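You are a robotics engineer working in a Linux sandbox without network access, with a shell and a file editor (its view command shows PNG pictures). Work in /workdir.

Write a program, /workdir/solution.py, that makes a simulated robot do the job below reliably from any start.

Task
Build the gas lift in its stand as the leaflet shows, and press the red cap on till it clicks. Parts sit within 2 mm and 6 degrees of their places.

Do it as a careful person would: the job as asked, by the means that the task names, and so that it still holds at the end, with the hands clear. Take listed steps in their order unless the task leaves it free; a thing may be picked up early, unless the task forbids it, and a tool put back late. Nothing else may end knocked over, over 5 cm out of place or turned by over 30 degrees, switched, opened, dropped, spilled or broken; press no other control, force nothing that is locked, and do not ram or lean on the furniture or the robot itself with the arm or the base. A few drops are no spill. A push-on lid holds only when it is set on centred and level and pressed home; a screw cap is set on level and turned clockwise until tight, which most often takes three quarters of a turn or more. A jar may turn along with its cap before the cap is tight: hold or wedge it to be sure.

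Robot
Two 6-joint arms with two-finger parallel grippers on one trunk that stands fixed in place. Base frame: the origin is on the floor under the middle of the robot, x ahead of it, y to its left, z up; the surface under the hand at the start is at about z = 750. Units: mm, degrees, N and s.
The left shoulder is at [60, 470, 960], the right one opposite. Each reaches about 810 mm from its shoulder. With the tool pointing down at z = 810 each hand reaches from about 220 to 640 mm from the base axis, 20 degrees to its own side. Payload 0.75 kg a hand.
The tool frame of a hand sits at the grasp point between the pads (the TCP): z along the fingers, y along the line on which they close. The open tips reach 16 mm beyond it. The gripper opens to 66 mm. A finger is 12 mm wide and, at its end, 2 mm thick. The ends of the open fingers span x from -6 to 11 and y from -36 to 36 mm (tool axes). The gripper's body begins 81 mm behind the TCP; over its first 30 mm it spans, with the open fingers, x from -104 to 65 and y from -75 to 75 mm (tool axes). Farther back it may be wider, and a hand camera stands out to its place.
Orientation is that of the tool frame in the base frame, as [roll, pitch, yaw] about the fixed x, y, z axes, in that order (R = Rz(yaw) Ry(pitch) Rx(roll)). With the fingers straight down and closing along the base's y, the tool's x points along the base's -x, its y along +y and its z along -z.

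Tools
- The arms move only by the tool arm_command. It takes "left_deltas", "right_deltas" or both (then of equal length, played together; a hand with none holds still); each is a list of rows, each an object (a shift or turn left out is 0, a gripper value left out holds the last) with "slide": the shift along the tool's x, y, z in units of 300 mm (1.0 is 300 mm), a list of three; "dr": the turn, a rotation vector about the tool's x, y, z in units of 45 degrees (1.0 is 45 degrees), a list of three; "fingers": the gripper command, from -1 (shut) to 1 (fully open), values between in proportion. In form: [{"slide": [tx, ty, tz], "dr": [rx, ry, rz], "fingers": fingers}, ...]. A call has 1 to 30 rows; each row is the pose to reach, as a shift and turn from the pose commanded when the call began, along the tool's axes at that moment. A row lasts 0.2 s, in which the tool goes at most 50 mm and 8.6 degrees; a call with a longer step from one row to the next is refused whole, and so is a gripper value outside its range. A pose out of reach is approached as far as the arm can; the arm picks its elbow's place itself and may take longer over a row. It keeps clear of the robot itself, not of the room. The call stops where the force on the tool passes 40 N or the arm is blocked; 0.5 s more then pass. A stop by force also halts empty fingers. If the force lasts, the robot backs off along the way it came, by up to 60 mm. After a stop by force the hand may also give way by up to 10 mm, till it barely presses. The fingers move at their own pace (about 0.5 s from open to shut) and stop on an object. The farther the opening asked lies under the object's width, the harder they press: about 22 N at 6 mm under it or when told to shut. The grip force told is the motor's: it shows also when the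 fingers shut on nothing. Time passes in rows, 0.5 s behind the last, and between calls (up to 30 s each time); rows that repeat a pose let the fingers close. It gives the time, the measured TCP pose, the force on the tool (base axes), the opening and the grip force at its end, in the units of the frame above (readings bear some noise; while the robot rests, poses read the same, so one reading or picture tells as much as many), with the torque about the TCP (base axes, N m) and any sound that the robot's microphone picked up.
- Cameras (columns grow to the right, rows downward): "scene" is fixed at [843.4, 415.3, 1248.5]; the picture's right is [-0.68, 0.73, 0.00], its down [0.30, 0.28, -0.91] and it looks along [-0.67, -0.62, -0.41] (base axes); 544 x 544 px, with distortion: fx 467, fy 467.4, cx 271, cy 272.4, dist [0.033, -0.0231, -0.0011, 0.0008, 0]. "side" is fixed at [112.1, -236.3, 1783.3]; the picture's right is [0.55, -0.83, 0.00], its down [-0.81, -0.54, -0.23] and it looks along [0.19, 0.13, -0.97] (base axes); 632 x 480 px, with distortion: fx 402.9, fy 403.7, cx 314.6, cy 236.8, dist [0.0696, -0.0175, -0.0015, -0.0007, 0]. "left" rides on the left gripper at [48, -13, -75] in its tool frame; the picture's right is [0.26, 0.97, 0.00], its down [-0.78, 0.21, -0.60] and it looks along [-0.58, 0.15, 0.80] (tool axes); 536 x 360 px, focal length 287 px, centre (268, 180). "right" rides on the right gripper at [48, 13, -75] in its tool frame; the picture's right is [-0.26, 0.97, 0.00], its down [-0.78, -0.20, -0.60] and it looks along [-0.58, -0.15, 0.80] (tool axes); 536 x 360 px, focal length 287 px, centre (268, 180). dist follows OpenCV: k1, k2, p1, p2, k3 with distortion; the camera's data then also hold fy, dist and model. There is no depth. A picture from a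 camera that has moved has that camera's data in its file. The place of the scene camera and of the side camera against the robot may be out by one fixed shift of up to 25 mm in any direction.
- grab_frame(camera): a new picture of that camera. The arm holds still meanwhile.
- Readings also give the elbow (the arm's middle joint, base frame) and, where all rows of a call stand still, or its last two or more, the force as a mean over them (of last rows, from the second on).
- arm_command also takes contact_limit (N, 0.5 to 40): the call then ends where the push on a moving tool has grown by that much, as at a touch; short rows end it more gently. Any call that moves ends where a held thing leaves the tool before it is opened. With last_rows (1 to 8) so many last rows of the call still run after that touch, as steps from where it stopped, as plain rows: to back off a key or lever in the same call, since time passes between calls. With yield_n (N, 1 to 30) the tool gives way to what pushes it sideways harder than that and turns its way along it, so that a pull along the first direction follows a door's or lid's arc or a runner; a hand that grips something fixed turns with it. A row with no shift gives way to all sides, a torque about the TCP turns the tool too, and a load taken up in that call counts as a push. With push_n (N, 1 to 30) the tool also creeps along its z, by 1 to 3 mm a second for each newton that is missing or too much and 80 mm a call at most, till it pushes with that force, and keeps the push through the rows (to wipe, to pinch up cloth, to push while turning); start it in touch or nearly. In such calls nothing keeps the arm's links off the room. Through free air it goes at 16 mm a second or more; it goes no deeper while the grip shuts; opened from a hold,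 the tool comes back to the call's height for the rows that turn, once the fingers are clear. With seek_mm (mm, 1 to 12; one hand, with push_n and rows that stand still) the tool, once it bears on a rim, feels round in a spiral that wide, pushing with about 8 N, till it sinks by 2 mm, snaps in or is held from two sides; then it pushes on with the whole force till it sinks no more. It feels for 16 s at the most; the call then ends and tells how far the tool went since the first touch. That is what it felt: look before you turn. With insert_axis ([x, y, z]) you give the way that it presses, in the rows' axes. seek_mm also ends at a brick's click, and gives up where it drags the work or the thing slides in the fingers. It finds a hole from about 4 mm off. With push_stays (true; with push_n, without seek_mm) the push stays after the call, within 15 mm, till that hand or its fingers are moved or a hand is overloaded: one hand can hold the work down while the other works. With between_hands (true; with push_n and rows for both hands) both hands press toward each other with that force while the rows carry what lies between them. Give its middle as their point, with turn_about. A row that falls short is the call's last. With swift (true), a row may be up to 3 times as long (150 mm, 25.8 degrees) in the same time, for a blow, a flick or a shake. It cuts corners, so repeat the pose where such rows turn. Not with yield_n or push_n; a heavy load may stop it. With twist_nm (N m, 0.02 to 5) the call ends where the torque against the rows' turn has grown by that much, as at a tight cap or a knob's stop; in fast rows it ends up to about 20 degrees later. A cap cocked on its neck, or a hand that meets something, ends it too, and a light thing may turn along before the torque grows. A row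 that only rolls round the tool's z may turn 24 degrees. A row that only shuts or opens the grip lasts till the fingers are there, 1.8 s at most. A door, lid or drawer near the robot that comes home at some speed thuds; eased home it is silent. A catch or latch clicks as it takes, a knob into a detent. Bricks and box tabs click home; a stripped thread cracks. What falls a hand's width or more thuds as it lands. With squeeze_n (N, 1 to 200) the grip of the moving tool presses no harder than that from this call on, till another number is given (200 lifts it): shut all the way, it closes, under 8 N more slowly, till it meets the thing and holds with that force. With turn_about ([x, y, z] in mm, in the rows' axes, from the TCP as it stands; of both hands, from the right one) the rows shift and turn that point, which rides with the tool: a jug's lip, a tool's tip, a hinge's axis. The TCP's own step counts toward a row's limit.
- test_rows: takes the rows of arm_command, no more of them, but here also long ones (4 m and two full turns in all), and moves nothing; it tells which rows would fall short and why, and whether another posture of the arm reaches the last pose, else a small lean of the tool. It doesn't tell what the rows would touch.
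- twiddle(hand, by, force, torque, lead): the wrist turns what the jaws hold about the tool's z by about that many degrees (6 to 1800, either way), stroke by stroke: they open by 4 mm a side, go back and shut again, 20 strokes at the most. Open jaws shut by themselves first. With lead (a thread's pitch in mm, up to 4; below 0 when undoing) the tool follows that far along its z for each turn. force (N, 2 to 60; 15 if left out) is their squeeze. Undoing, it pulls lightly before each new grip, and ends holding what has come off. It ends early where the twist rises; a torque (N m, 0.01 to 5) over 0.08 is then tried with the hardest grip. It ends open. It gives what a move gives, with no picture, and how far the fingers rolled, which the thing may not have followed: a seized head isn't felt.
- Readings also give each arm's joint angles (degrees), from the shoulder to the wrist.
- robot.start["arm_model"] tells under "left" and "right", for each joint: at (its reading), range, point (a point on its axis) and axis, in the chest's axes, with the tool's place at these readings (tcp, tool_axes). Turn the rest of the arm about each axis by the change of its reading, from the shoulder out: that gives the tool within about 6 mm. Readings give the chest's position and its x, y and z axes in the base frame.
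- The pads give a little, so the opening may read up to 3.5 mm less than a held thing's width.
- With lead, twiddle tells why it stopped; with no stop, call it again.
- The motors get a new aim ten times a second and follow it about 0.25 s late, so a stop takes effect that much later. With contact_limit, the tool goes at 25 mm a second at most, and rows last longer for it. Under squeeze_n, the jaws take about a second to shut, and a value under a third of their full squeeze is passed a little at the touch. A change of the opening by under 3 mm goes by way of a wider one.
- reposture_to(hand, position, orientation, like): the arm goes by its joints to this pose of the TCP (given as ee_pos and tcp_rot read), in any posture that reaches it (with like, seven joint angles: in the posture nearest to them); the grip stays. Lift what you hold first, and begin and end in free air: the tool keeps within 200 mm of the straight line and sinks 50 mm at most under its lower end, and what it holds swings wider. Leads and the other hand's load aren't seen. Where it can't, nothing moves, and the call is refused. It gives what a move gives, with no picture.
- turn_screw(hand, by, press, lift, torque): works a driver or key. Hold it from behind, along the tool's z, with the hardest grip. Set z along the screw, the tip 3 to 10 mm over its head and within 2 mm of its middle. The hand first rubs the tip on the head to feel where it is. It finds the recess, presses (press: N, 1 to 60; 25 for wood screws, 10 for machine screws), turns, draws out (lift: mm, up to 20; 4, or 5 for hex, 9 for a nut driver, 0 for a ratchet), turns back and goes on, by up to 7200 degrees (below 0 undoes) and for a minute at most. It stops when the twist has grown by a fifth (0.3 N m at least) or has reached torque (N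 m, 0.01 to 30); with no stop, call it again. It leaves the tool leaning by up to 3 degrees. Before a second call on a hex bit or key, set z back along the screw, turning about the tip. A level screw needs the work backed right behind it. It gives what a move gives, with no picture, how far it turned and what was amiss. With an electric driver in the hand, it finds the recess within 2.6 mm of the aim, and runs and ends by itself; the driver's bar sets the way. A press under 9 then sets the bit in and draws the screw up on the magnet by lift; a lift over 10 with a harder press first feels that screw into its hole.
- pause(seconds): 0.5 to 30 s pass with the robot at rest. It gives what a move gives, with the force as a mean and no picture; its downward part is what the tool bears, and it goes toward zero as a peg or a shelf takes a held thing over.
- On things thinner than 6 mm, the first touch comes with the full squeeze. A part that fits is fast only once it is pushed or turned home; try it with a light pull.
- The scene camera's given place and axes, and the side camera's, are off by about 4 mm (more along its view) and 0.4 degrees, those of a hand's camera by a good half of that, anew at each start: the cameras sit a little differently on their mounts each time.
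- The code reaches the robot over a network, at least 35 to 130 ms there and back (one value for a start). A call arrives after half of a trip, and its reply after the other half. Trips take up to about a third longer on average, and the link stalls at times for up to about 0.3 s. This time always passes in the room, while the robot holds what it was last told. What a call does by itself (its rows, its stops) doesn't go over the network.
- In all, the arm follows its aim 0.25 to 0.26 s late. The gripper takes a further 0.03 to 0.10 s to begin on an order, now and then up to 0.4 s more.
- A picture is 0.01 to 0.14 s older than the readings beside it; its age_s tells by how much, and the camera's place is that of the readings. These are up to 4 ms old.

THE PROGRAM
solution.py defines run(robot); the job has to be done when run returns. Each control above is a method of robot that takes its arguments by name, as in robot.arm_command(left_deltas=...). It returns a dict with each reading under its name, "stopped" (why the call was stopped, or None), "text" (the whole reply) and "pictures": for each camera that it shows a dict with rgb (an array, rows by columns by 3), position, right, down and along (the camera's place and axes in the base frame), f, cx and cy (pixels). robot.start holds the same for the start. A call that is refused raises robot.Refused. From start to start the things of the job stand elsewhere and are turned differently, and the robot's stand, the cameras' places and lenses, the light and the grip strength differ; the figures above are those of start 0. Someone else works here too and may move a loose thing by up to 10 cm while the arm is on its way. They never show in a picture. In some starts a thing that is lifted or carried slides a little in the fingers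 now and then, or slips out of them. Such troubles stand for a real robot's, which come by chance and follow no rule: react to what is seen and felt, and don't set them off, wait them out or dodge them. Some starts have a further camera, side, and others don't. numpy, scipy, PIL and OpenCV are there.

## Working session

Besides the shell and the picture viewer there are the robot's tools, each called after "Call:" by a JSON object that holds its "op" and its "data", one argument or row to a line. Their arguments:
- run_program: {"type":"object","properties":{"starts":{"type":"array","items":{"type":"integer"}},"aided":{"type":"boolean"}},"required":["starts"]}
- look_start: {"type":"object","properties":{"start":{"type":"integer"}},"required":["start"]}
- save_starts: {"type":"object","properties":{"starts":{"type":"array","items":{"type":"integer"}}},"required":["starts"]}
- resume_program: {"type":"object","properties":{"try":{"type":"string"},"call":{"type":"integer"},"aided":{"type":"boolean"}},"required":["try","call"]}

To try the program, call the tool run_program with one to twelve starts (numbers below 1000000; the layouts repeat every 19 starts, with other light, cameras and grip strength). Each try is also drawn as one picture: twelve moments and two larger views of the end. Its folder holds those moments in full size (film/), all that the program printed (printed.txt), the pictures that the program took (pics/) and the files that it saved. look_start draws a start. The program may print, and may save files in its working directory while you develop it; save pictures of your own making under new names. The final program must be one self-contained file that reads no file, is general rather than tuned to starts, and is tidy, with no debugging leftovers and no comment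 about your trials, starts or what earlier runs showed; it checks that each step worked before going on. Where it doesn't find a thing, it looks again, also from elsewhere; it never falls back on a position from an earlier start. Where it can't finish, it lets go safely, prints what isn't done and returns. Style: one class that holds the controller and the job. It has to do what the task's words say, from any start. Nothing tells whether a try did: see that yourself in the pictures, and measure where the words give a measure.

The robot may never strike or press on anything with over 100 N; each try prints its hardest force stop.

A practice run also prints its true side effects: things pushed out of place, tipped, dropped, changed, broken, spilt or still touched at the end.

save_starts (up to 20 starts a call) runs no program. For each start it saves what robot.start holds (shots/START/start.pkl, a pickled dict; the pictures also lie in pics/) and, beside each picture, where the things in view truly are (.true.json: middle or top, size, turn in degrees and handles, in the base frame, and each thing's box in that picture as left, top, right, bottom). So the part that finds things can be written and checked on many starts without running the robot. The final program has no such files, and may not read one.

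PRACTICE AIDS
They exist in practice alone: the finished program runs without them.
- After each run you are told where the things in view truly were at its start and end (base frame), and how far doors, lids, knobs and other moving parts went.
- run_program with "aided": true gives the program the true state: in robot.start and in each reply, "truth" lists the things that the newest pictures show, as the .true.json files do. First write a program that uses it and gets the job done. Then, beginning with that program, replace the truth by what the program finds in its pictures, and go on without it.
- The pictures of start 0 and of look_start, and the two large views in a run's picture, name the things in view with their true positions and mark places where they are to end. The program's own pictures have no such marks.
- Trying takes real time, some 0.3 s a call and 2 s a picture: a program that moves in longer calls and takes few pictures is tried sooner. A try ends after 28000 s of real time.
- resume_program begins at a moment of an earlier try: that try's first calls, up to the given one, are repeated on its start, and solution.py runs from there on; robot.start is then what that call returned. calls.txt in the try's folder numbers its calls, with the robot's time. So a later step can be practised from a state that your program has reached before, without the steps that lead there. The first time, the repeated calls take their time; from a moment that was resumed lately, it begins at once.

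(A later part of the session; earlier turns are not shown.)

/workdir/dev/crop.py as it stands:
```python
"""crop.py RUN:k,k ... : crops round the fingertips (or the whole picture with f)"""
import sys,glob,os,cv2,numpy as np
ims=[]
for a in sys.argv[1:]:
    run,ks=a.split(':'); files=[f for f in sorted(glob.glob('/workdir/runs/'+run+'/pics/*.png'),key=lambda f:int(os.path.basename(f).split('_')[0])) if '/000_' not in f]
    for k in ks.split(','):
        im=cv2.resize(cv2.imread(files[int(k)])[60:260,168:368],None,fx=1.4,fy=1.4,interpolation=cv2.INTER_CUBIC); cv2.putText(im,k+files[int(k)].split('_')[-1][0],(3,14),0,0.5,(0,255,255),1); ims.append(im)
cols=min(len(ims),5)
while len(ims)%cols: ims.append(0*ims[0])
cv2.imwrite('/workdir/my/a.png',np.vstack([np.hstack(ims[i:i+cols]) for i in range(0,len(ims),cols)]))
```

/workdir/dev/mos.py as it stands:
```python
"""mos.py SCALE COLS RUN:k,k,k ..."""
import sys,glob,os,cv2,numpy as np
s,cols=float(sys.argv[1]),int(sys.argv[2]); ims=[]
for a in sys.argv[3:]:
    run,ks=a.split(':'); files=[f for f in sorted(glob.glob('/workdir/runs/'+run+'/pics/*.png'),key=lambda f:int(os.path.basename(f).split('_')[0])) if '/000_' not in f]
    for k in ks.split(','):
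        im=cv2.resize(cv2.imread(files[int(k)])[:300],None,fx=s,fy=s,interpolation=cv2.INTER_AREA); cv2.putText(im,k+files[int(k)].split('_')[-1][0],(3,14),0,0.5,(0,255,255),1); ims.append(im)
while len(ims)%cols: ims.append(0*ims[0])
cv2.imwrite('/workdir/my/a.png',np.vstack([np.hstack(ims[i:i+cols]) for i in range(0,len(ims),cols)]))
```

```bash
cd /workdir; sed -n 66,80p runs/036_start260/out.txt | cut -c1-200; python dev/crop.py 036_start260:77,78,79 2>&1 | tail -3; cat dev/t17.py; grep -n -i "stop\|trouble\|won't" runs/036_start264/out.txt | cut -c1-170 | head -40
```

```text
#310 p70 confirm 0.70 m[38 -257.8 9.5]/0 t[45 -255 9]/0 b 
#312 p71 confirm 0.71 m[38 -257.8 9.5]/0 t[45 -255 9]/0 b 
#320 p71 sink 15..0 -> None F[3.3 3.3 3.8 3 3.2 3.7] lag[0.6 -0.3 -0.2]
#323 p72 cg [0.7 0.7] w20.0 [5.6 -0.2 19.4][-10.3 0.2] m[37.4 -259.1 61.3]/1 t[45 -257 61]/0 b
#325 p73 cg [0.65 0.65] w20.0 [5.4 -0.3 20.3][-10.8 0.2] m[1.5 0.1 213.1]/1 t[2 -1 214]/1 s
#327 p74 cg [0.65 0.65] w20.0 [5.3 -0.3 20.5][-10.8 0.2] m[0.5 1.1 195.3]/0 t[1 0 197]/1 s
#335 p74 sink 23..5 -> None F[2.1 3.1 2.6 0.5 3.2 2.2] lag[0.5 -1 2.9]
#336 p75 cg [0.67 0.67] w20.0 [5.3 -0.2 20.4][-10.7 0.3] m[0.2 -0.4 185.7]/1 t[1 -1 187]/2 s
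#344 p77 seated True 0.77 d[-0.4 -0.4 2.5] rip m[0 0 177.5]/0 t[1 0 179]/0
#346 p78 confirm TROUBLE the red cap is the other way round [0.79 0.79]
#348 p78 press_cap TROUBLE neither hand gets at the red cap [0.79 0.79]
#350 p78 press_cap TROUBLE neither hand gets at the red cap [0.79 0.79]
#352 p78 press_cap TROUBLE neither hand gets at the red cap [0.79 0.79]
#354 p78 press_cap TROUBLE neither hand gets at the red cap [0.79 0.79]
#356 p78 press_cap TROUBLE neither hand gets at the red cap [0.79 0.79]
    im=cv2.resize(cv2.imread(files[int(k)])[60:260,168:368],None,fx=1.4,fy=1.4,interpolation=cv2.INTER_CUBIC); cv2.putText(im,k+files[int(k)].split('_')[-1][0],(3,14),0,0.5,(0,255,255),1); ims.append(im)
                             ~~~~~^^^^^^^^
IndexError: list index out of range
import sys
sys.argv.append('        return both[hollow.argmax()]=>        self.h=hollow[0]-hollow[1]-0.06*pose[2,2]; return both[hollow.argmax()]')
exec(open('/workdir/dev/off.py').read())
import collections; R=collections.defaultdict(list)
for run in sys.argv[1:]:
    if not os.path.exists(run+'/marks.pkl'): continue
    M={k:(tag,kind,L) for k,tag,kind,L in pickle.load(open(run+'/marks.pkl','rb')) if tag in 'cg' and kind in('cap','tube')}
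    if not M: continue
    for k,g,h,t in snaps(run,list(M)):
        tag,kind,L=M[k]; p=g.parts[5+(kind=='cap')]; v=g.make_view(h,g.robot.grab_frame(h)['pictures'][h]); pose=v.camera@L
        g.right_way_round(p,[v],pose); R[tag,kind,int(round(tilt_of(pose)/90)),p.fitted].append((round(g.h,2),run[5:],k))
for k in sorted(R):
    r=sorted(R[k]); print(k,len(r),'zero',sum(x[0]==0 for x in r),'median',r[len(r)//2][0],[x for x in r if x[0]<-0.01 and '3101' not in x[1]][:8],[x[0] for x in r if '3101' in x[1]][:12:3])
out=collections.defaultdict(list)
for run in sys.argv[1:]:
  for kind in('tube','cap'):
    prev=None
    for l in open(run+'/out.txt'):
        m=re.match(r'#\d+ p(\d+) search %s \[.*?\]/(\d+)'%kind,l)
        if m:
            k=int(m[1])
            if prev and 0<k-prev<=6 and 60<int(m[2])<120:
                i=5+(kind=='cap')
                try: g1=player(run,k+1)
                except Exception: continue
                g=player(run,k-2); vs=[g.look_at() for _ in range(3)]
                if not g1.parts[i].carrier or g1.parts[i].carrier in HANDS: continue
                g.right_way_round(g.parts[i],vs,g1.pose_of(g1.parts[i])); out[kind].append((round(g.h,2),run[5:],k))
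            prev=k
for kind in out: r=sorted(out[kind]); print(kind,len(r),r[:7],[x[0] for x in r[7::4]])
78:#309 p77 confirm TROUBLE the outer tube is the other way round [0.53 0.53]
86:  #328 STOPPED stopped in row 6 (right hand): the force on the tool passed its limit at 45 N (the readings are from after the stop); the commanded pose is now the meas
87:  #329 STOPPED stopped in row 3 (right hand): the force on the tool passed its limit at 40 N (the readings are from after the stop); the commanded pose is now the meas
89:  #331 STOPPED stopped in row 7 (right hand): the force on the tool passed its limit at 40 N (the readings are from after the stop); the commanded pose is now the meas
94:  #343 STOPPED stopped in row 4 (right hand): the force on the tool passed its limit at 51 N (the readings are from after the stop); the commanded pose is now the meas
96:  #345 STOPPED stopped in row 4 (right hand): the force on the tool passed its limit at 43 N (the readings are from after the stop); the commanded pose is now the meas
97:  #346 STOPPED stopped in row 4 (right hand): the force on the tool passed its limit at 42 N (the readings are from after the stop); the commanded pose is now the meas
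99:  #348 STOPPED stopped in row 7 (right hand): the force on the tool passed its limit at 41 N (the readings are from after the stop); the commanded pose is now the meas
101:  #351 STOPPED stopped in row 7 (right hand): the force on the tool passed its limit at 42 N (the readings are from after the stop); the commanded pose is now the mea
105:  #359 STOPPED stopped in row 4 (right hand): the force on the tool passed its limit at 48 N (the readings are from after the stop); the commanded pose is now the mea
107:  #361 STOPPED stopped in row 4 (right hand): the force on the tool passed its limit at 50 N (the readings are from after the stop); the commanded pose is now the mea
109:  #364 STOPPED stopped in row 7 (right hand): the force on the tool passed its limit at 40 N (the readings are from after the stop); the commanded pose is now the mea
114:  #375 STOPPED stopped in row 3 (right hand): the force on the tool passed its limit at 52 N (the readings are from after the stop); the commanded pose is now the mea
115:#375 p95 lower TROUBLE the outer tube won't go on [0.65 0.65]
117:#378 p96 plan TROUBLE neither hand can deal with the outer tube [0.66 0.66]
122:#432 p98 confirm TROUBLE the outer tube isn't where it was [0 0]
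146:#563 p127 confirm TROUBLE the red cap is the other way round [0.72 0.72]
```

```bash
cd /workdir; python dev/crop.py 036_start260:76,77,78 2>&1 | tail -3; sed -n 74,125p runs/036_start264/out.txt | cut -c1-190 | grep -v STOPPED
```

```text
#295 p75 cg [0.68 0.68] w48.2 [75.5 1.7 70.2][-49.8 -1.1] m[10.4 -120.5 75.2]/0 t[9 -123 74]/180 ?s
#297 p76 cg [0.68 0.68] w48.2 [75.7 1.8 70][-49.8 -1.1] m[11.7 -121.3 57.8]/0 t[10 -123 57]/180 s
#302 p76 sink 8..-12 -> 0.3 F[-0.3 -0.3 0.9 1.4 3.1 5.2] lag[0.4 0.9 5.7]
#306 p76 === outer tube left pitch -0  q[-50 25 96 4 58 -2]
#309 p77 confirm TROUBLE the outer tube is the other way round [0.53 0.53]
#311 p77 === outer tube right pitch 140 relay q[62 51 58 13 35 -21]
#314 p78 confirm 0.43 m[12.1 -121 50.9]/180 t[10 -122 51]/180 s 
#316 p79 confirm 0.64 m[12.3 -120.7 50.9]/179 t[10 -122 51]/180 s 
#321 p79 sink 6..0 -> None F[3.3 0.7 2.3 2.3 2.3 3.3] lag[1.8 0.1 2.2]
#324 p80 cg [0.61 0.61] w49.3 [-14.3 -0.6 -16.9][140.7 0.9] m[14.4 -123.6 225]/179 t[12 -125 225]/179 s
#324 p80 rest [317 -280 775]/90
#327 p81 cg [0.63 0.18] w48.2 [-5.7 -0.1 -20.9][158 0.1] m[-11.7 -608.7 31.3]/107 t[-20 -610 31]/108 
#330 p82 cg [0.63 0.63] w48.0 [-5.9 -0.2 -20.9][157.5 0.2] m[-9.4 -603 50.3]/91 t[-17 -604 50]/91 
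#333 p83 cg [0.62 0.62] w48.0 [-5.9 -0.2 -20.9][157.5 0.2] m[-8.6 -603 48.5]/91 t[-17 -604 48]/92 
#336 p84 cg [0.63 0.63] w48.0 [-5.9 -0.2 -20.9][157.5 0.2] m[-9.5 -606.4 50]/91 t[-17 -608 49]/91 
#340 p85 cg [0.65 0.65] w48.0 [-5.9 -0.2 -20.8][157.6 0.2] m[-11.6 -608.9 54.8]/90 t[-19 -610 54]/91 
#342 p85 sink 40..-12 -> 38.5 F[23.1 4.4 16.4 1 1 8.6] lag[-1.2 2.3 2.3]
#344 p86 cg [0.66 0.66] w48.0 [-5.9 -0.2 -20.8][157.6 0.2] m[-9.5 -609.9 51.4]/90 t[-17 -611 51]/91 
#347 p87 cg [0.67 0.67] w48.0 [-5.8 -0.2 -20.9][157.6 0.2] m[-7.5 -608.8 51.7]/90 t[-16 -610 51]/91 
#350 p88 cg [0.67 0.66] w48.0 [-5.8 -0.2 -20.9][157.6 0.2] m[-8.7 -609.4 50.3]/91 t[-17 -610 50]/91 
#353 p89 cg [0.66 0.66] w48.0 [-5.8 -0.2 -20.9][157.6 0.2] m[-10.9 -607 52.4]/90 t[-19 -608 52]/91 
#356 p90 cg [0.68 0.68] w48.0 [-5.9 -0.2 -20.8][157.6 0.1] m[-9.8 -616.2 54]/90 t[-18 -617 53]/90 
#358 p90 sink 40..-12 -> 39.3 F[1 8.6 19 2.6 2.6 10.4] lag[-0.9 1.1 3.1]
#360 p91 cg [0.62 0.62] w48.0 [-5.8 -0.2 -20.9][157.7 0.2] m[-8.4 -605.6 52.6]/90 t[-16 -607 52]/91 
#363 p92 cg [0.61 0.61] w48.0 [-5.8 -0.2 -20.9][157.7 0.2] m[-7.8 -607 48.1]/91 t[-16 -608 47]/92 
#366 p93 cg [0.65 0.65] w48.0 [-5.8 -0.2 -20.9][157.7 0.2] m[-9.8 -606.7 50.1]/91 t[-18 -608 49]/91 
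#369 p94 cg [0.61 0.61] w48.0 [-5.8 -0.2 -20.9][157.7 0.2] m[-6.3 -606.5 49.6]/91 t[-14 -608 49]/91 
#372 p95 cg [0.65 0.65] w48.0 [-5.8 -0.2 -20.8][157.8 0.1] m[-12.7 -604.3 54.1]/90 t[-20 -606 54]/90 
#374 p95 sink 40..-12 -> 39.2 F[10.4 32.2 21.5 2.5 2.5 8.8] lag[0 1.2 2.9]
#375 p95 lower TROUBLE the outer tube won't go on [0.65 0.65]
#378 p96 cg [0.66 0.66] w48.0 [-5.9 -0.2 -20.7][157.9 0.2] m[0 -612.8 228.5]/90 t[-8 -614 228]/91 
#378 p96 plan TROUBLE neither hand can deal with the outer tube [0.66 0.66]
#381 p97 cg [0.66 0.66] w48.0 [-5.9 -0.2 -20.8][158 0.2] m[0.3 -612.6 229.9]/90 t[-8 -614 229]/91 
#426 p97 sink 170..0 -> 9.0 F[1 1.1 1 1.7 3.5 5.1] lag[-1.4 1.8 5]
  #428 HEARD thud [-1.4, 0.1, 0.1] [-0.9, -1.6, 0.4]
#430 p97 === outer tube right pitch 140 relay q[64 51 57 2 35 -4]
#432 p98 confirm TROUBLE the outer tube isn't where it was [0 0]
#460 p110 search tube [326 97 775]/90 [0.51 0.2 0.19]
#467 p113 search tube [326 96 776]/91 [0.57 0.31 0.29]
#467 p113 === outer tube left pitch 60 relay q[-42 33 107 -44 40 109]
```

View /workdir/my/a.png

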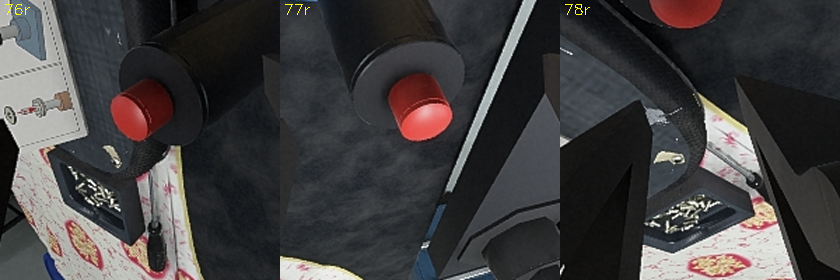

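```bash
cd /workdir; python dev/mos.py 1 2 036_start260:78 036_start264:81,85,97 2>&1 | tail -3; ls runs/036_start264 runs/036_start264/film | head -40
```

```text
runs/036_start264:
calls.txt
film
film.png
log.pkl
marks.pkl
out.txt
pics
printed.txt
snaps.pkl
solution.py

runs/036_start264/film:
00_0s.png
01_37s.png
02_64s.png
03_145s.png
04_211s.png
05_296s.png
06_367s.png
07_508s.png
08_715s.png
09_941s.png
10_1046s.png
11_1195s.png
```

View /workdir/my/a.png

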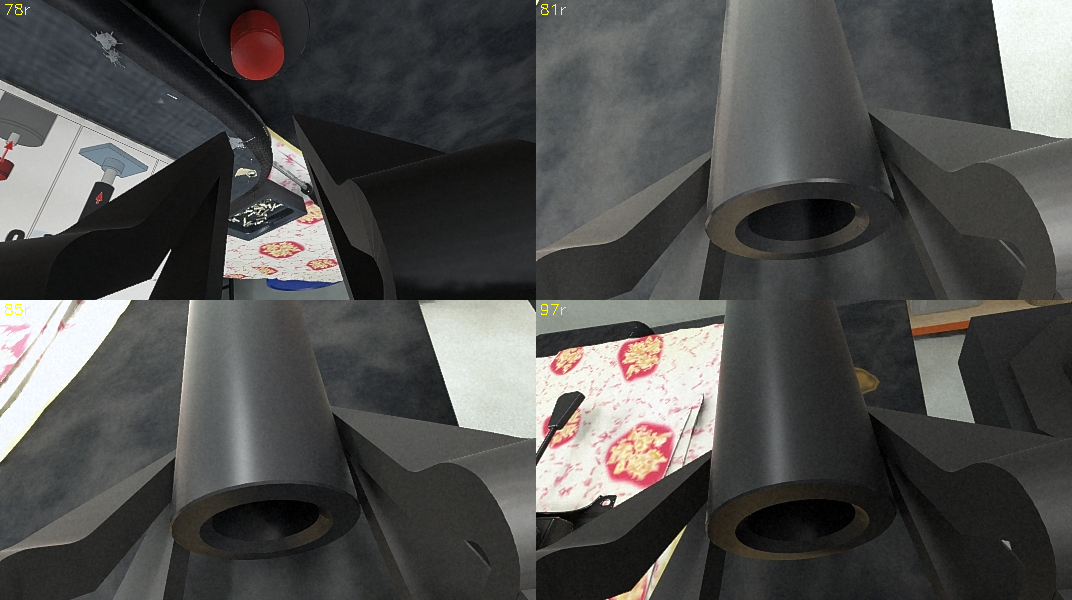

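```bash
cd /workdir; cat dev/e21.py; cat dev/off.py; grep -n "cap" runs/036_start260/out.txt | head -20 | cut -c1-170
```

```text
def main(rec):
    g=GasLiftBuilder(rec); old=g.advance; done=set()
    def adv(p):
        if p.carrier in('table','board') and p.kind in('tube','cap') and p.name not in done and tilt_of(p.local)>45:
            done.add(p.name); p.local=p.local@shift(z=p.height)@turn('x',180); P('FLIPPED',p.name)
        old(p)
    g.advance=adv; go(g)
"""offline: rebuild the builder's state from a run's log (views only)"""
import sys,glob,pickle,time,json,os,re
from PIL import Image
_src=''.join(open(f).read() for f in sorted(glob.glob('/workdir/src/*.py')))
for a in [a for a in sys.argv[1:] if '=>' in a]:
    o,n=a.split('=>'); assert o in _src,o; _src=_src.replace(o,n); sys.argv.remove(a)
exec(compile(_src,'/workdir/solution.py','exec'))
np.set_printoptions(suppress=True,precision=2,linewidth=200,legacy='1.25')
def pics(run):
    """yield (call index, hand, picture, last reply, truth)"""
    log=pickle.load(open(run+'/log.pkl','rb')); files=[f for f in sorted(glob.glob(run+'/pics/*.png'),key=lambda f:int(os.path.basename(f).split('_')[0])) if '/000_' not in f]
    k=0; last=log[0][2]
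    for i,(name,kw,r) in enumerate(log):
        if isinstance(r,str): continue
        if name=='grab_frame':
            h=kw['camera']; p=dict(r['pictures'][h]); p['rgb']=np.array(Image.open(files[k]).convert('RGB')); p['file']=files[k]; k+=1
            yield i,h,p,last,r.get('truth')
        elif 'left_ee_pos' in r: last=r
def truth_of(start):
    T={}
    for f in glob.glob(f'/workdir/shots/{start%19}/pics/*.true.json'):
        for t in json.load(open(f))['things']: T[t['name']]=t
    return T
def surveyed(run,n=20):
    log=pickle.load(open(run+'/log.pkl','rb'))
    g=GasLiftBuilder(SimpleNamespace(start=log[0][2])); g.rest=pics(run)
    for k,(i,h,p,r,t) in enumerate(g.rest):
        g.read(r); g.robot.grab_frame=lambda camera:{'pictures':{h:p}}; g.look(h).file=p['file']
        if k==11:
            for h in HANDS: g.calibrate_mount([v for v in g.views if v.hand==h])
            for name in LANDMARKS: g.find_landmark(name,g.views)
            prior=g.covariance
            for reach in (60,12):
                g.covariance=prior
                for v in g.views: g.place_view(v)
                g.update_filter(g.sightings(g.views,LANDMARKS),reach); g.parts[0].pose=g.landmark('board')@shift(*SOCKET)
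        if k==n-1: break
    return g
def draw(g,part,view,pose,size=160,half=None):
    local=inv(view.camera)@pose; pts,tan,w=round_outline(part,inv(local)[:3,3],40); px=g.pixels(view,carried(local,pts))
    c=(px.max(0)+px.min(0))/2; half=half or (px.max(0)-px.min(0)).max()*0.65+4; s=size/2/half
    M=np.array([[s,0,size/2-s*c[0]],[0,s,size/2-s*c[1]]]); im=cv2.warpAffine(view.rgb,M,(size,size),flags=cv2.INTER_CUBIC)
    if part.kind=='tube': im=255*(np.clip(im,0,255)/255)**0.55
    im=np.clip(im,0,255).astype(np.uint8)[...,::-1].copy()
    for p in px[w>0]: cv2.circle(im,tuple(np.round(M@[*p,1]).astype(int).tolist()),0 if size<200 else 1,(0,255,0),-1)
    return im
def sheet(ims,cols,out):
    while len(ims)%cols: ims.append(0*ims[0])
    cv2.imwrite(out,np.vstack([np.hstack(ims[i:i+cols]) for i in range(0,len(ims),cols)]))
def marks(g,v):
    im=np.clip(v.rgb,0,255).astype(np.uint8)[...,::-1].copy()
    for name in LANDMARKS:
        L=inv(v.camera)@g.landmark(name); pts=plate_outline(LANDMARKS[name][1])[0][::2]
        for p in g.pixels(v,carried(L,pts)): cv2.circle(im,tuple(p.round().astype(int).tolist()),1,(0,255,0) if v.anchors else (0,0,255),-1)
    return im

def files_of(run): return [f for f in sorted(glob.glob(run+'/pics/*.png'),key=lambda f:int(os.path.basename(f).split('_')[0])) if '/000_' not in f]
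def picture(f):
    j=json.load(open(f[:-4]+'.json')); return f.split('_')[-1][:-4],dict(rgb=np.clip(np.array(Image.open(f).convert('RGB'))*float(os.environ.get('GAIN',1)),0,255).astype('u1'),f=j['f'],cx=j['cx'],cy=j['cy'])
def snaps(run,want=None):
    """yield (pic index, builder as it was before the look, hand, truth)"""
    f=open(run+'/snaps.pkl','rb')
    T=[r.get('truth') for n,kw,r in pickle.load(open(run+'/log.pkl','rb')) if n=='grab_frame'] if os.path.exists(run+'/log.pkl') else [None]*999
    for k,file in enumerate(files_of(run)):
        s=pickle.load(f)
        if want is None or k in want:
            h,p=picture(file)
            g=GasLiftBuilder(SimpleNamespace(start=s['reply'],grab_frame=lambda camera,p=p,h=h:{'pictures':{h:p}}))
            for new,old in zip(g.parts,s.pop('parts')): new.carrier,new.local,new.fitted=old.carrier,old.local,old.fitted
            vars(g).update(s)
            if 'chair' not in s and g.bench is not None: g.chair=shift(pickle.load(open('/workdir/my/seats.pkl','rb'))[int(run.split('start')[1].split('_')[0])%19][0]-259,g.bench[1,3],830)
            yield k,g,h,T[k]
        if want is not None and k>=max(want): return
def player(run,first):
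    """a builder whose look_at replays the run's pictures from this one on"""
    it=snaps(run,range(first,999)); k,g,h,t=next(it); g0=SimpleNamespace(**vars(g)); it=itertools.chain([(k,g0,h,t)],it)
    def look_at(*a):
        g.k,o,h,g.truth=next(it); g.robot=o.robot; g.read(o.reply); return g.look(h)
    g.look_at=look_at; g.park=lambda h:None
    return g
def V(a,n=1): return '['+' '.join('%g'%(x+0) for x in np.round(np.ravel(a).astype(float),n))+']'
2:#48 p19 search cap [407 -271 771]/0 [0.63 0.33 0.64]
4:#56 p22 search cap [407 -271 771]/0 [0.72 0.46 0.73]
65:#308 p69 === red cap right pitch -10  q[36 26 113 -15 35 74]
75:#346 p78 confirm TROUBLE the red cap is the other way round [0.79 0.79]
76:#348 p78 press_cap TROUBLE neither hand gets at the red cap [0.79 0.79]
77:#350 p78 press_cap TROUBLE neither hand gets at the red cap [0.79 0.79]
78:#352 p78 press_cap TROUBLE neither hand gets at the red cap [0.79 0.79]
79:#354 p78 press_cap TROUBLE neither hand gets at the red cap [0.79 0.79]
80:#356 p78 press_cap TROUBLE neither hand gets at the red cap [0.79 0.79]
81:#358 p78 press_cap TROUBLE neither hand gets at the red cap [0.79 0.79]
82:#360 p78 press_cap TROUBLE neither hand gets at the red cap [0.79 0.79]
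83:#362 p78 press_cap TROUBLE neither hand gets at the red cap [0.79 0.79]
86:    (self.press_cap if part.fitted and part.carrier else self.advance)(part)
91:  File "solution.py", line 1619, in press_cap
92:    hand, _ = self.touch(cap, np.array([[0, 0, cap.height + 4]]))
96:<run_path>.Trouble: neither hand gets at the red cap
```

```bash
cd /workdir; cat src/b_motion.py
```

```text
class Trouble(Exception):
    """A step that didn't work."""


class GasLiftBuilder:
    """The controller and the job."""

    def __init__(self, robot):
        self.robot = robot
        self.random = np.random.default_rng(0)
        self.covariance = np.diag(np.concatenate([ARM_SPREAD, ARM_SPREAD, [30, 30, 8] * 2]) ** 2)
        self.state = np.zeros(len(self.covariance))
        self.found, self.mounted, self.adrift = set(), set(), set(HANDS)
        self.views = []
        # A part's pose is kept relative to its carrier: a hand, a landmark or the table.
        self.parts = [SimpleNamespace(name=name, kind=kind, seat=seat, carrier=None, local=None, last_place=None,
                                      origin=None, fitted=False, attempts=0, doubts=0, misfits=0, swaps=0, hemmed=0,
                                      **SHAPES[kind])
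                      for name, kind, seat in LEAFLET]
        for part in self.parts:
            part.radius, part.height = part.steps[0][0], part.steps[0][1] + part.steps[-1][2]
            part.opening = 2 * part.radius + FINGER_ROOM
        self.bench, self.chair, self.clicked = None, None, False
        self.reply, self.joints = None, {}
        self.read(robot.start)
        self.command, self.wanted, self.faded_at = (dict(self.joints) for _ in range(3))
        self.lean, self.trim = ({hand: np.zeros(6) for hand in HANDS} for _ in range(2))

    # ---------------------------------------------------------------- readings and motion

    def read(self, reply):
        self.reply = reply
        self.clicked |= any(sound in str(reply.get("heard")) for sound in ("click", "snap"))
        for hand in HANDS:
            roll, pitch, yaw = reply[hand + "_tcp_rot"]
            tool = at(reply[hand + "_ee_pos"]) @ turn("z", yaw) @ turn("y", pitch) @ turn("x", roll)
            self.joints[hand] = solve_joints(hand, tool, 0 * ARM_SPREAD)[0]

    def opening(self, hand):
        return self.reply[hand + "_gripper_width"]

    def bearing(self, hand):
        """The upward force on a hand."""
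        return self.reply.get(hand + "_mean force", self.reply[hand + "_force"])[2]

    def held(self, hand):
        return next((part for part in self.parts if part.carrier == hand), None)

    def load(self, hand):
        return self.held(hand).mass if self.held(hand) else 0.0

    def tool(self, hand):
        """Where the tool truly is."""
        return true_frames(hand, self.joints[hand], self.errors(hand), self.load(hand))[3]

    def reach(self, hand, tool):
        return solve_joints(hand, tool, self.errors(hand), self.load(hand))

    def drive(self, hand, commands, opening=None, **options):
        """Send joint commands as rows; gives the reason if the robot stopped on the way."""
        path = [self.command[hand]]
        for command in commands:
            path += joint_line(hand, path[-1], command, 48, 8.5)
        grip = {} if opening is None else {"fingers": 2 * min(opening, OPEN) / OPEN - 1}
        for first in range(1, len(path), 30):
            piece = np.array(path[first:first + 30])
            steps = inv(arm_frames(hand, self.command[hand])[3]) @ arm_frames(hand, piece)[3]
            rows = [{"slide": (step[:3, 3] / 300).tolist(),
                     "dr": (rotation_vector(step) / 45).tolist(), **grip} for step in steps]
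            self.read(self.robot.arm_command(**{hand + "_deltas": rows}, **options))
            self.command[hand] = piece[-1]
            if self.reply["stopped"] or "push_n" in options:
                self.command[hand] = self.wanted[hand] = self.joints[hand]
                self.adrift.add(hand)
                break
        part = self.held(hand)
        if part and self.opening(hand) < 2 * part.steps[-1][0] - 5:
            self.lose(part)
            part.misfits += 1
            raise Trouble(f"the {part.name} slipped out of the fingers")
        return self.reply["stopped"]

    def stay(self, hand, opening=None, rows=3, **options):
        return self.drive(hand, [self.command[hand]] * rows, opening, **options)

    def anchor_command(self, hand):
        """In free air, make the robot's commanded pose the one that rows are reckoned from."""
        tool = arm_frames(hand, self.command[hand])[3]
        angles = Rotation.from_matrix(tool[:3, :3]).as_euler("xyz", degrees=True)
        try:
            self.read(self.robot.reposture_to(hand=hand, position=tool[:3, 3].tolist(),
                                              orientation=angles.tolist(),
                                              like=list(self.reply[hand + "_joint angles"])))
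            self.adrift.discard(hand)
        except self.robot.Refused:
            pass

    def follow(self, hand, path, opening=None, push=0.0, **options):
        """Take the joints along a path, allowing for their sag and friction; push (N) is downward."""
        commands = []
        for joints in [*path, path[-1]]:
            self.lean[hand] = np.clip(self.lean[hand] + (joints - self.wanted[hand]) / 0.15, -1, 1)
            self.wanted[hand] = joints
            commands.append(joints + self.trim[hand] + FRICTION * self.lean[hand]
                            - SAG * gravity_torques(hand, joints, self.load(hand) - push / 9.81))
        return self.drive(hand, commands, opening, **options)

    def tool_line(self, hand, start, end, pace):
        """Joint angles that take the tool straight from one pose to another."""
        step = np.concatenate([(end - start)[:3, 3], rotation_vector(end @ inv(start))])
        shares = np.linspace(0, 1, int(norm(step) / pace) + 2)[1:, None]
        centre = at(start[:3, 3])
        path, _ = self.reach(hand, centre @ nudge(shares * step) @ inv(centre) @ start)
        if not within_reserve(path):
            raise Trouble(f"the {hand} arm can't reach far enough")
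        return list(path)

    def aim(self, hand):
        """Where the tool was last meant to be."""
        return true_frames(hand, self.wanted[hand], self.errors(hand), self.load(hand))[3]

    def steer(self, hand, tool, pace=10, opening=None, **options):
        return self.follow(hand, self.tool_line(hand, self.aim(hand), tool, pace), opening, **options)

    def settle(self, hand, tool, tolerance):
        """Come down to a pose again and again till the tool is there; False if something is in the way."""
        above = at(12 * self.way_out(tool)) @ tool
        for gain in (0.9, 0.6, 0.5, 0.4, 0.4, 0):
            down = np.array(self.tool_line(hand, above, tool, 3))
            swing = np.where(down[0] - down[-1] > -0.1, 0.4, -0.4) * (np.abs(down[0] - down[-1]) < 0.4)
            down += np.linspace(1, 0, len(down))[:, None] * swing
            there = self.tool_line(hand, self.aim(hand), above, 15)
            stopped = self.follow(hand, [*there, down[0], *down])
            off = (self.tool(hand) - tool)[:3, 3]
            if stopped or self.bearing(hand) > 9 and off[2] > 1.5:
                return False
            if norm(off * (1, 1, 0.4)) < tolerance:
                break
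            self.trim[hand] = np.clip(self.trim[hand] + gain * (self.wanted[hand] - self.joints[hand]), -2, 2)
        return True

    def sink(self, hand, tool, start, end):
        """Lower the hand over a pose in short steps; gives the height where it is held up, if it is."""
        forces = [self.bearing(hand)]
        for height in np.linspace(start, end, int((start - end) / 4) + 2)[1:]:
            stopped = self.steer(hand, at(height * self.way_out(tool)) @ tool, 4)
            forces.append(self.bearing(hand))
            reached = (self.tool(hand) - tool)[:3, 3] @ self.way_out(tool)
            if stopped or forces[-1] - np.median(forces[-7:-1]) > 3 or reached - height > 7:
                return reached
        return None

    def ease(self, hand):
        """Take the push off a hand that bears on something."""
        lag = (self.tool(hand) - self.aim(hand))[2, 3]
        self.steer(hand, shift(z=np.clip(lag, 0, self.bearing(hand))) @ self.aim(hand))

    def withdraw(self, hand, distance):
        """Draw the hand up out of its work, as far as the arm allows."""
        aim = self.aim(hand)
        lifts = np.linspace(0, distance, int(distance / 10) + 2)[:, None] * self.way_out(aim)
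        path = self.reach(hand, at(lifts) @ aim)[0]
        self.follow(hand, [path[0], *itertools.takewhile(within_reserve, path[1:])])

    def travel(self, hand, goal, opening=None):
        """Go through free air to these joint angles."""
        stops, path = self.route(hand, self.joints[hand], goal, opening), []
        for start, end in zip(stops, stops[1:]):
            leg = joint_line(hand, start, end, *((25, 6) if self.held(hand) else (40, 8)))
            path += [(start + leg[0]) / 2, *leg[:-1], ([start, *leg][-2] + 2 * end) / 3, end]
        self.trim[hand] = np.zeros(6)
        if self.follow(hand, path, opening):
            raise self.bumped(f"the {hand} arm was stopped on its way: {self.reply['stopped']}")
        if hand in self.adrift or np.abs(self.joints[hand] - goal).max() > 3:
            self.anchor_command(hand)

    def park(self, hand):
        if np.abs(self.joints[hand] - PARKED).max() > 5:
            self.travel(hand, PARKED)

    # ---------------------------------------------------------------- the room and ways through it

    def pose_of(self, part):
        return self.frame_of(part.carrier) @ part.local

    def middle_of(self, part):
        return (self.pose_of(part) @ shift(z=part.height / 2))[:3, 3]

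    def frame_of(self, carrier):
        if carrier in HANDS:
            return self.tool(carrier)
        return self.landmark(carrier) if carrier in LANDMARKS else np.eye(4)

    def carrier_at(self, pose):
        """The plate that a part at this pose rests on, or else the table."""
        under = [name for name in self.found
                 if np.all(np.abs((inv(self.landmark(name)) @ pose)[:2, 3]) < LANDMARKS[name][1])]
        return under[0] if under else "table"

    def note(self, part, pose, carrier=None):
        part.carrier = carrier or self.carrier_at(pose)
        part.local = inv(self.frame_of(part.carrier)) @ pose

    def lose(self, part):
        """Forget a part's pose, all but where to look for it first."""
        part.last_place, part.carrier = self.middle_of(part), None

    def bumped(self, message):
        """The trouble of an unforeseen touch, after which the tall loose parts have to be found anew."""
        for part in self.parts:
            if part.height > 100 and part.carrier in ("table", "board"):
                self.lose(part)
        return Trouble(message)

    def holders(self, part):
        """Poses on the board of the vacant pegs for a disc, or of the socket for the cylinder."""
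        spots = [(*peg, PEG_SEAT) for peg in PEGS] * (part.height < 10) + [(*SOCKET, 0)] * (part.kind == "cylinder")
        taken = [inv(self.landmark("board")) @ self.pose_of(other)
                 for other in self.parts if other.carrier not in (None, *HANDS)]
        return [at(spot) for spot in spots if all(norm(pose[:3, 3] - spot) > 29 for pose in taken)]

    def solids(self, held=False, without=()):
        """Boxes and drums for everything that is, or may be, in the way."""
        solids = [box(shift(400, 0, TABLE - 50), (900, 900, 50), "table"),
                  box(shift(0, 0, TABLE), (172, 900, 82), "platform"), drum(shift(0, 0, 0), 60, 0, 2000, "room")]
        solids += [drum(shift(60, 470 * side), 90, 0, 990, "room") for side in (-1, 1)]
        if "board" in self.found:
            board = self.landmark("board")
            solids.append(box(board @ shift(z=-6), (*LANDMARKS["board"][1], 6), "board"))
            solids += [drum(board @ shift(x, y), radius, 0, top, "post" if radius < 10 else "stub")
                       for x, y, radius, top in BOARD_POSTS]
        if self.chair is not None:  # its seat, the leaflet on that, and its mechanism
            solids += [box(self.chair @ shift(300, 216, -40), (300, 266, 42), "chair"),
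                       box(self.chair @ shift(100, 175) @ turn("y", 30) @ shift(100, 0, 160), (100, 240, 165)),
                       box(self.chair @ shift(455, -300), (300, 300, 430))]
        elif not held:
            solids.append(box(shift(860, 0, TABLE), (300, 900, 360)))
        if "stand" in self.found:
            stand = self.landmark("stand")
            solids += [box(stand @ shift(z=-6), (*LANDMARKS["stand"][1], 6), "stand"),
                       drum(stand, BOSS_RADIUS, 0, BOSS_HEIGHT, "boss")]
        for part in self.parts:
            if part.carrier and (held or part.carrier not in HANDS):
                solids += [drum(self.pose_of(part), *step, part.name) for step in part.steps]
        unseen = len(self.found) < 2 or any(part.height > 100 and not part.carrier for part in self.parts)
        if unseen and not held:
            solids.append(box(shift(0, 0, 0), (2000, 2000, TABLE + 200)))
        return [solid for solid in solids if solid.name not in without]

    def clearance(self, hand, joints, solids, opening=OPEN, part=None):
        """Least distance of forearm, hand and a held part from the solids, for each posture."""
        _, elbow, wrist, tool = true_frames(hand, joints, self.errors(hand))
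        balls = hand_balls(hand, opening)
        shares = np.linspace(0, 1, 6)[:, None]
        centres = [carried(tool, balls[:, :3]),
                   elbow[..., None, :3, 3] * shares + wrist[..., None, :3, 3] * (1 - shares)]
        radii = [balls[:, 3], np.full(6, 40)]
        if part:
            balls = part_balls(part)
            centres.append(carried(tool @ part.local, balls[:, :3]))
            radii.append(balls[:, 3])
        return (distance_to(solids, np.concatenate(centres, -2)) - np.concatenate(radii)).min(-1)

    def route(self, hand, start, goal, opening):
        """Postures from start to goal between which the arm can swing without a touch."""
        solids, burden = self.solids(), (opening or self.opening(hand), self.held(hand))
        ends = np.array([start, goal])
        room = self.clearance(hand, ends, solids, *burden)
        tools = true_frames(hand, ends, self.errors(hand))[3]

        def is_free(one, other):
            path = np.linspace(one, other, int(np.abs(other - one) @ (0.7, 0.7, 0.5, 0.25, 0.25, 0.1)) + 2)
            places = true_frames(hand, path, self.errors(hand))[3][:, None, :3, 3]
            needed = (room - 1.5 + 0.15 * norm(places - tools[:, :3, 3], axis=-1)).min(1)
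            return np.all(self.clearance(hand, path, solids, *burden) > np.minimum(needed, 25))

        if is_free(start, goal):
            return [start, goal]
        for attempt in range(150):
            spread = min(3.0 * attempt, 90)
            offsets = self.random.uniform((-spread, -spread, 20), (spread / 2, spread, 60 + 2.5 * spread), (2, 3))
            vias, valid = self.reach(hand, at(offsets) @ tools)
            vias[~valid] = ends[~valid] - self.random.uniform(0, 30, (1, 1)) * (0, 1, 0, 0, 0, 0)
            stops = [start, *vias, goal]
            if attempt % 3 == 2:
                stops.insert(2, np.where((1, 0, 0, 1, 1, 1), vias.mean(0), PARKED))
            if all(is_free(*leg) for leg in zip(stops, stops[1:])):
                return stops
        raise Trouble(f"there is no free way for the {hand} arm")

    def viewpoints(self, hand, target, distance):
        """Postures in free air from which the hand's camera sees a point from about that far."""
        heading, tilt, roll, far = self.random.uniform(
            (-180, 0, -180, 0.85 * distance), (180, 60, 180, 1.25 * distance), (1500, 4)).T
        tools = turn("z", heading) @ turn("y", 180 - tilt) @ turn("z", roll)
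        mount = camera_mount(hand, self.errors(hand))
        sight = (tools @ mount)[:, :3, :3] @ (0, -0.15, 0.99)
        eyes = target - far[:, None] * sight
        tools[:, :3, 3] = eyes - tools[:, :3, :3] @ mount[:3, 3]
        joints, valid = self.reach(hand, tools)
        valid &= (sight[:, 2] < -0.55) & (joints[:, 4] > 25) & (np.abs(joints[:, 3]) < 70)
        joints, eyes = joints[valid], eyes[valid]
        rays = target + np.linspace(35 / distance, 1, 20)[:, None, None] * (eyes - target)
        good = ((self.clearance(hand, joints, self.solids()) > 30)
                & (distance_to(self.solids(held=True), rays).min(0) > 5))
        return joints[good], eyes[good]

    def look_at(self, hand, target, distance, side=(0, 0, 0)):
        """Picture a point from a posture unlike the hand's last ones, if possible from one side."""
        for farther in (1, 1.4, 2):
            joints, eyes = self.viewpoints(hand, np.array(target, float), farther * distance)
            if len(joints):
                break
        else:
            return None
        earlier = [view.joints for view in self.views if view.hand == hand][-8:] + [self.joints[hand]]
        apart = norm((joints[:, None] - earlier) * (2, 2, 2, 1, 1, 0.7), axis=-1)
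        facing = (eyes - target) @ side / norm(eyes - target, axis=1)
        merit = np.minimum(apart.min(1), 80) - 0.3 * apart[:, -1] + 400 * facing
        self.park(HANDS[hand == "left"])
        self.travel(hand, joints[merit.argmax()], None if self.held(hand) else OPEN)
        return self.look(hand)
```

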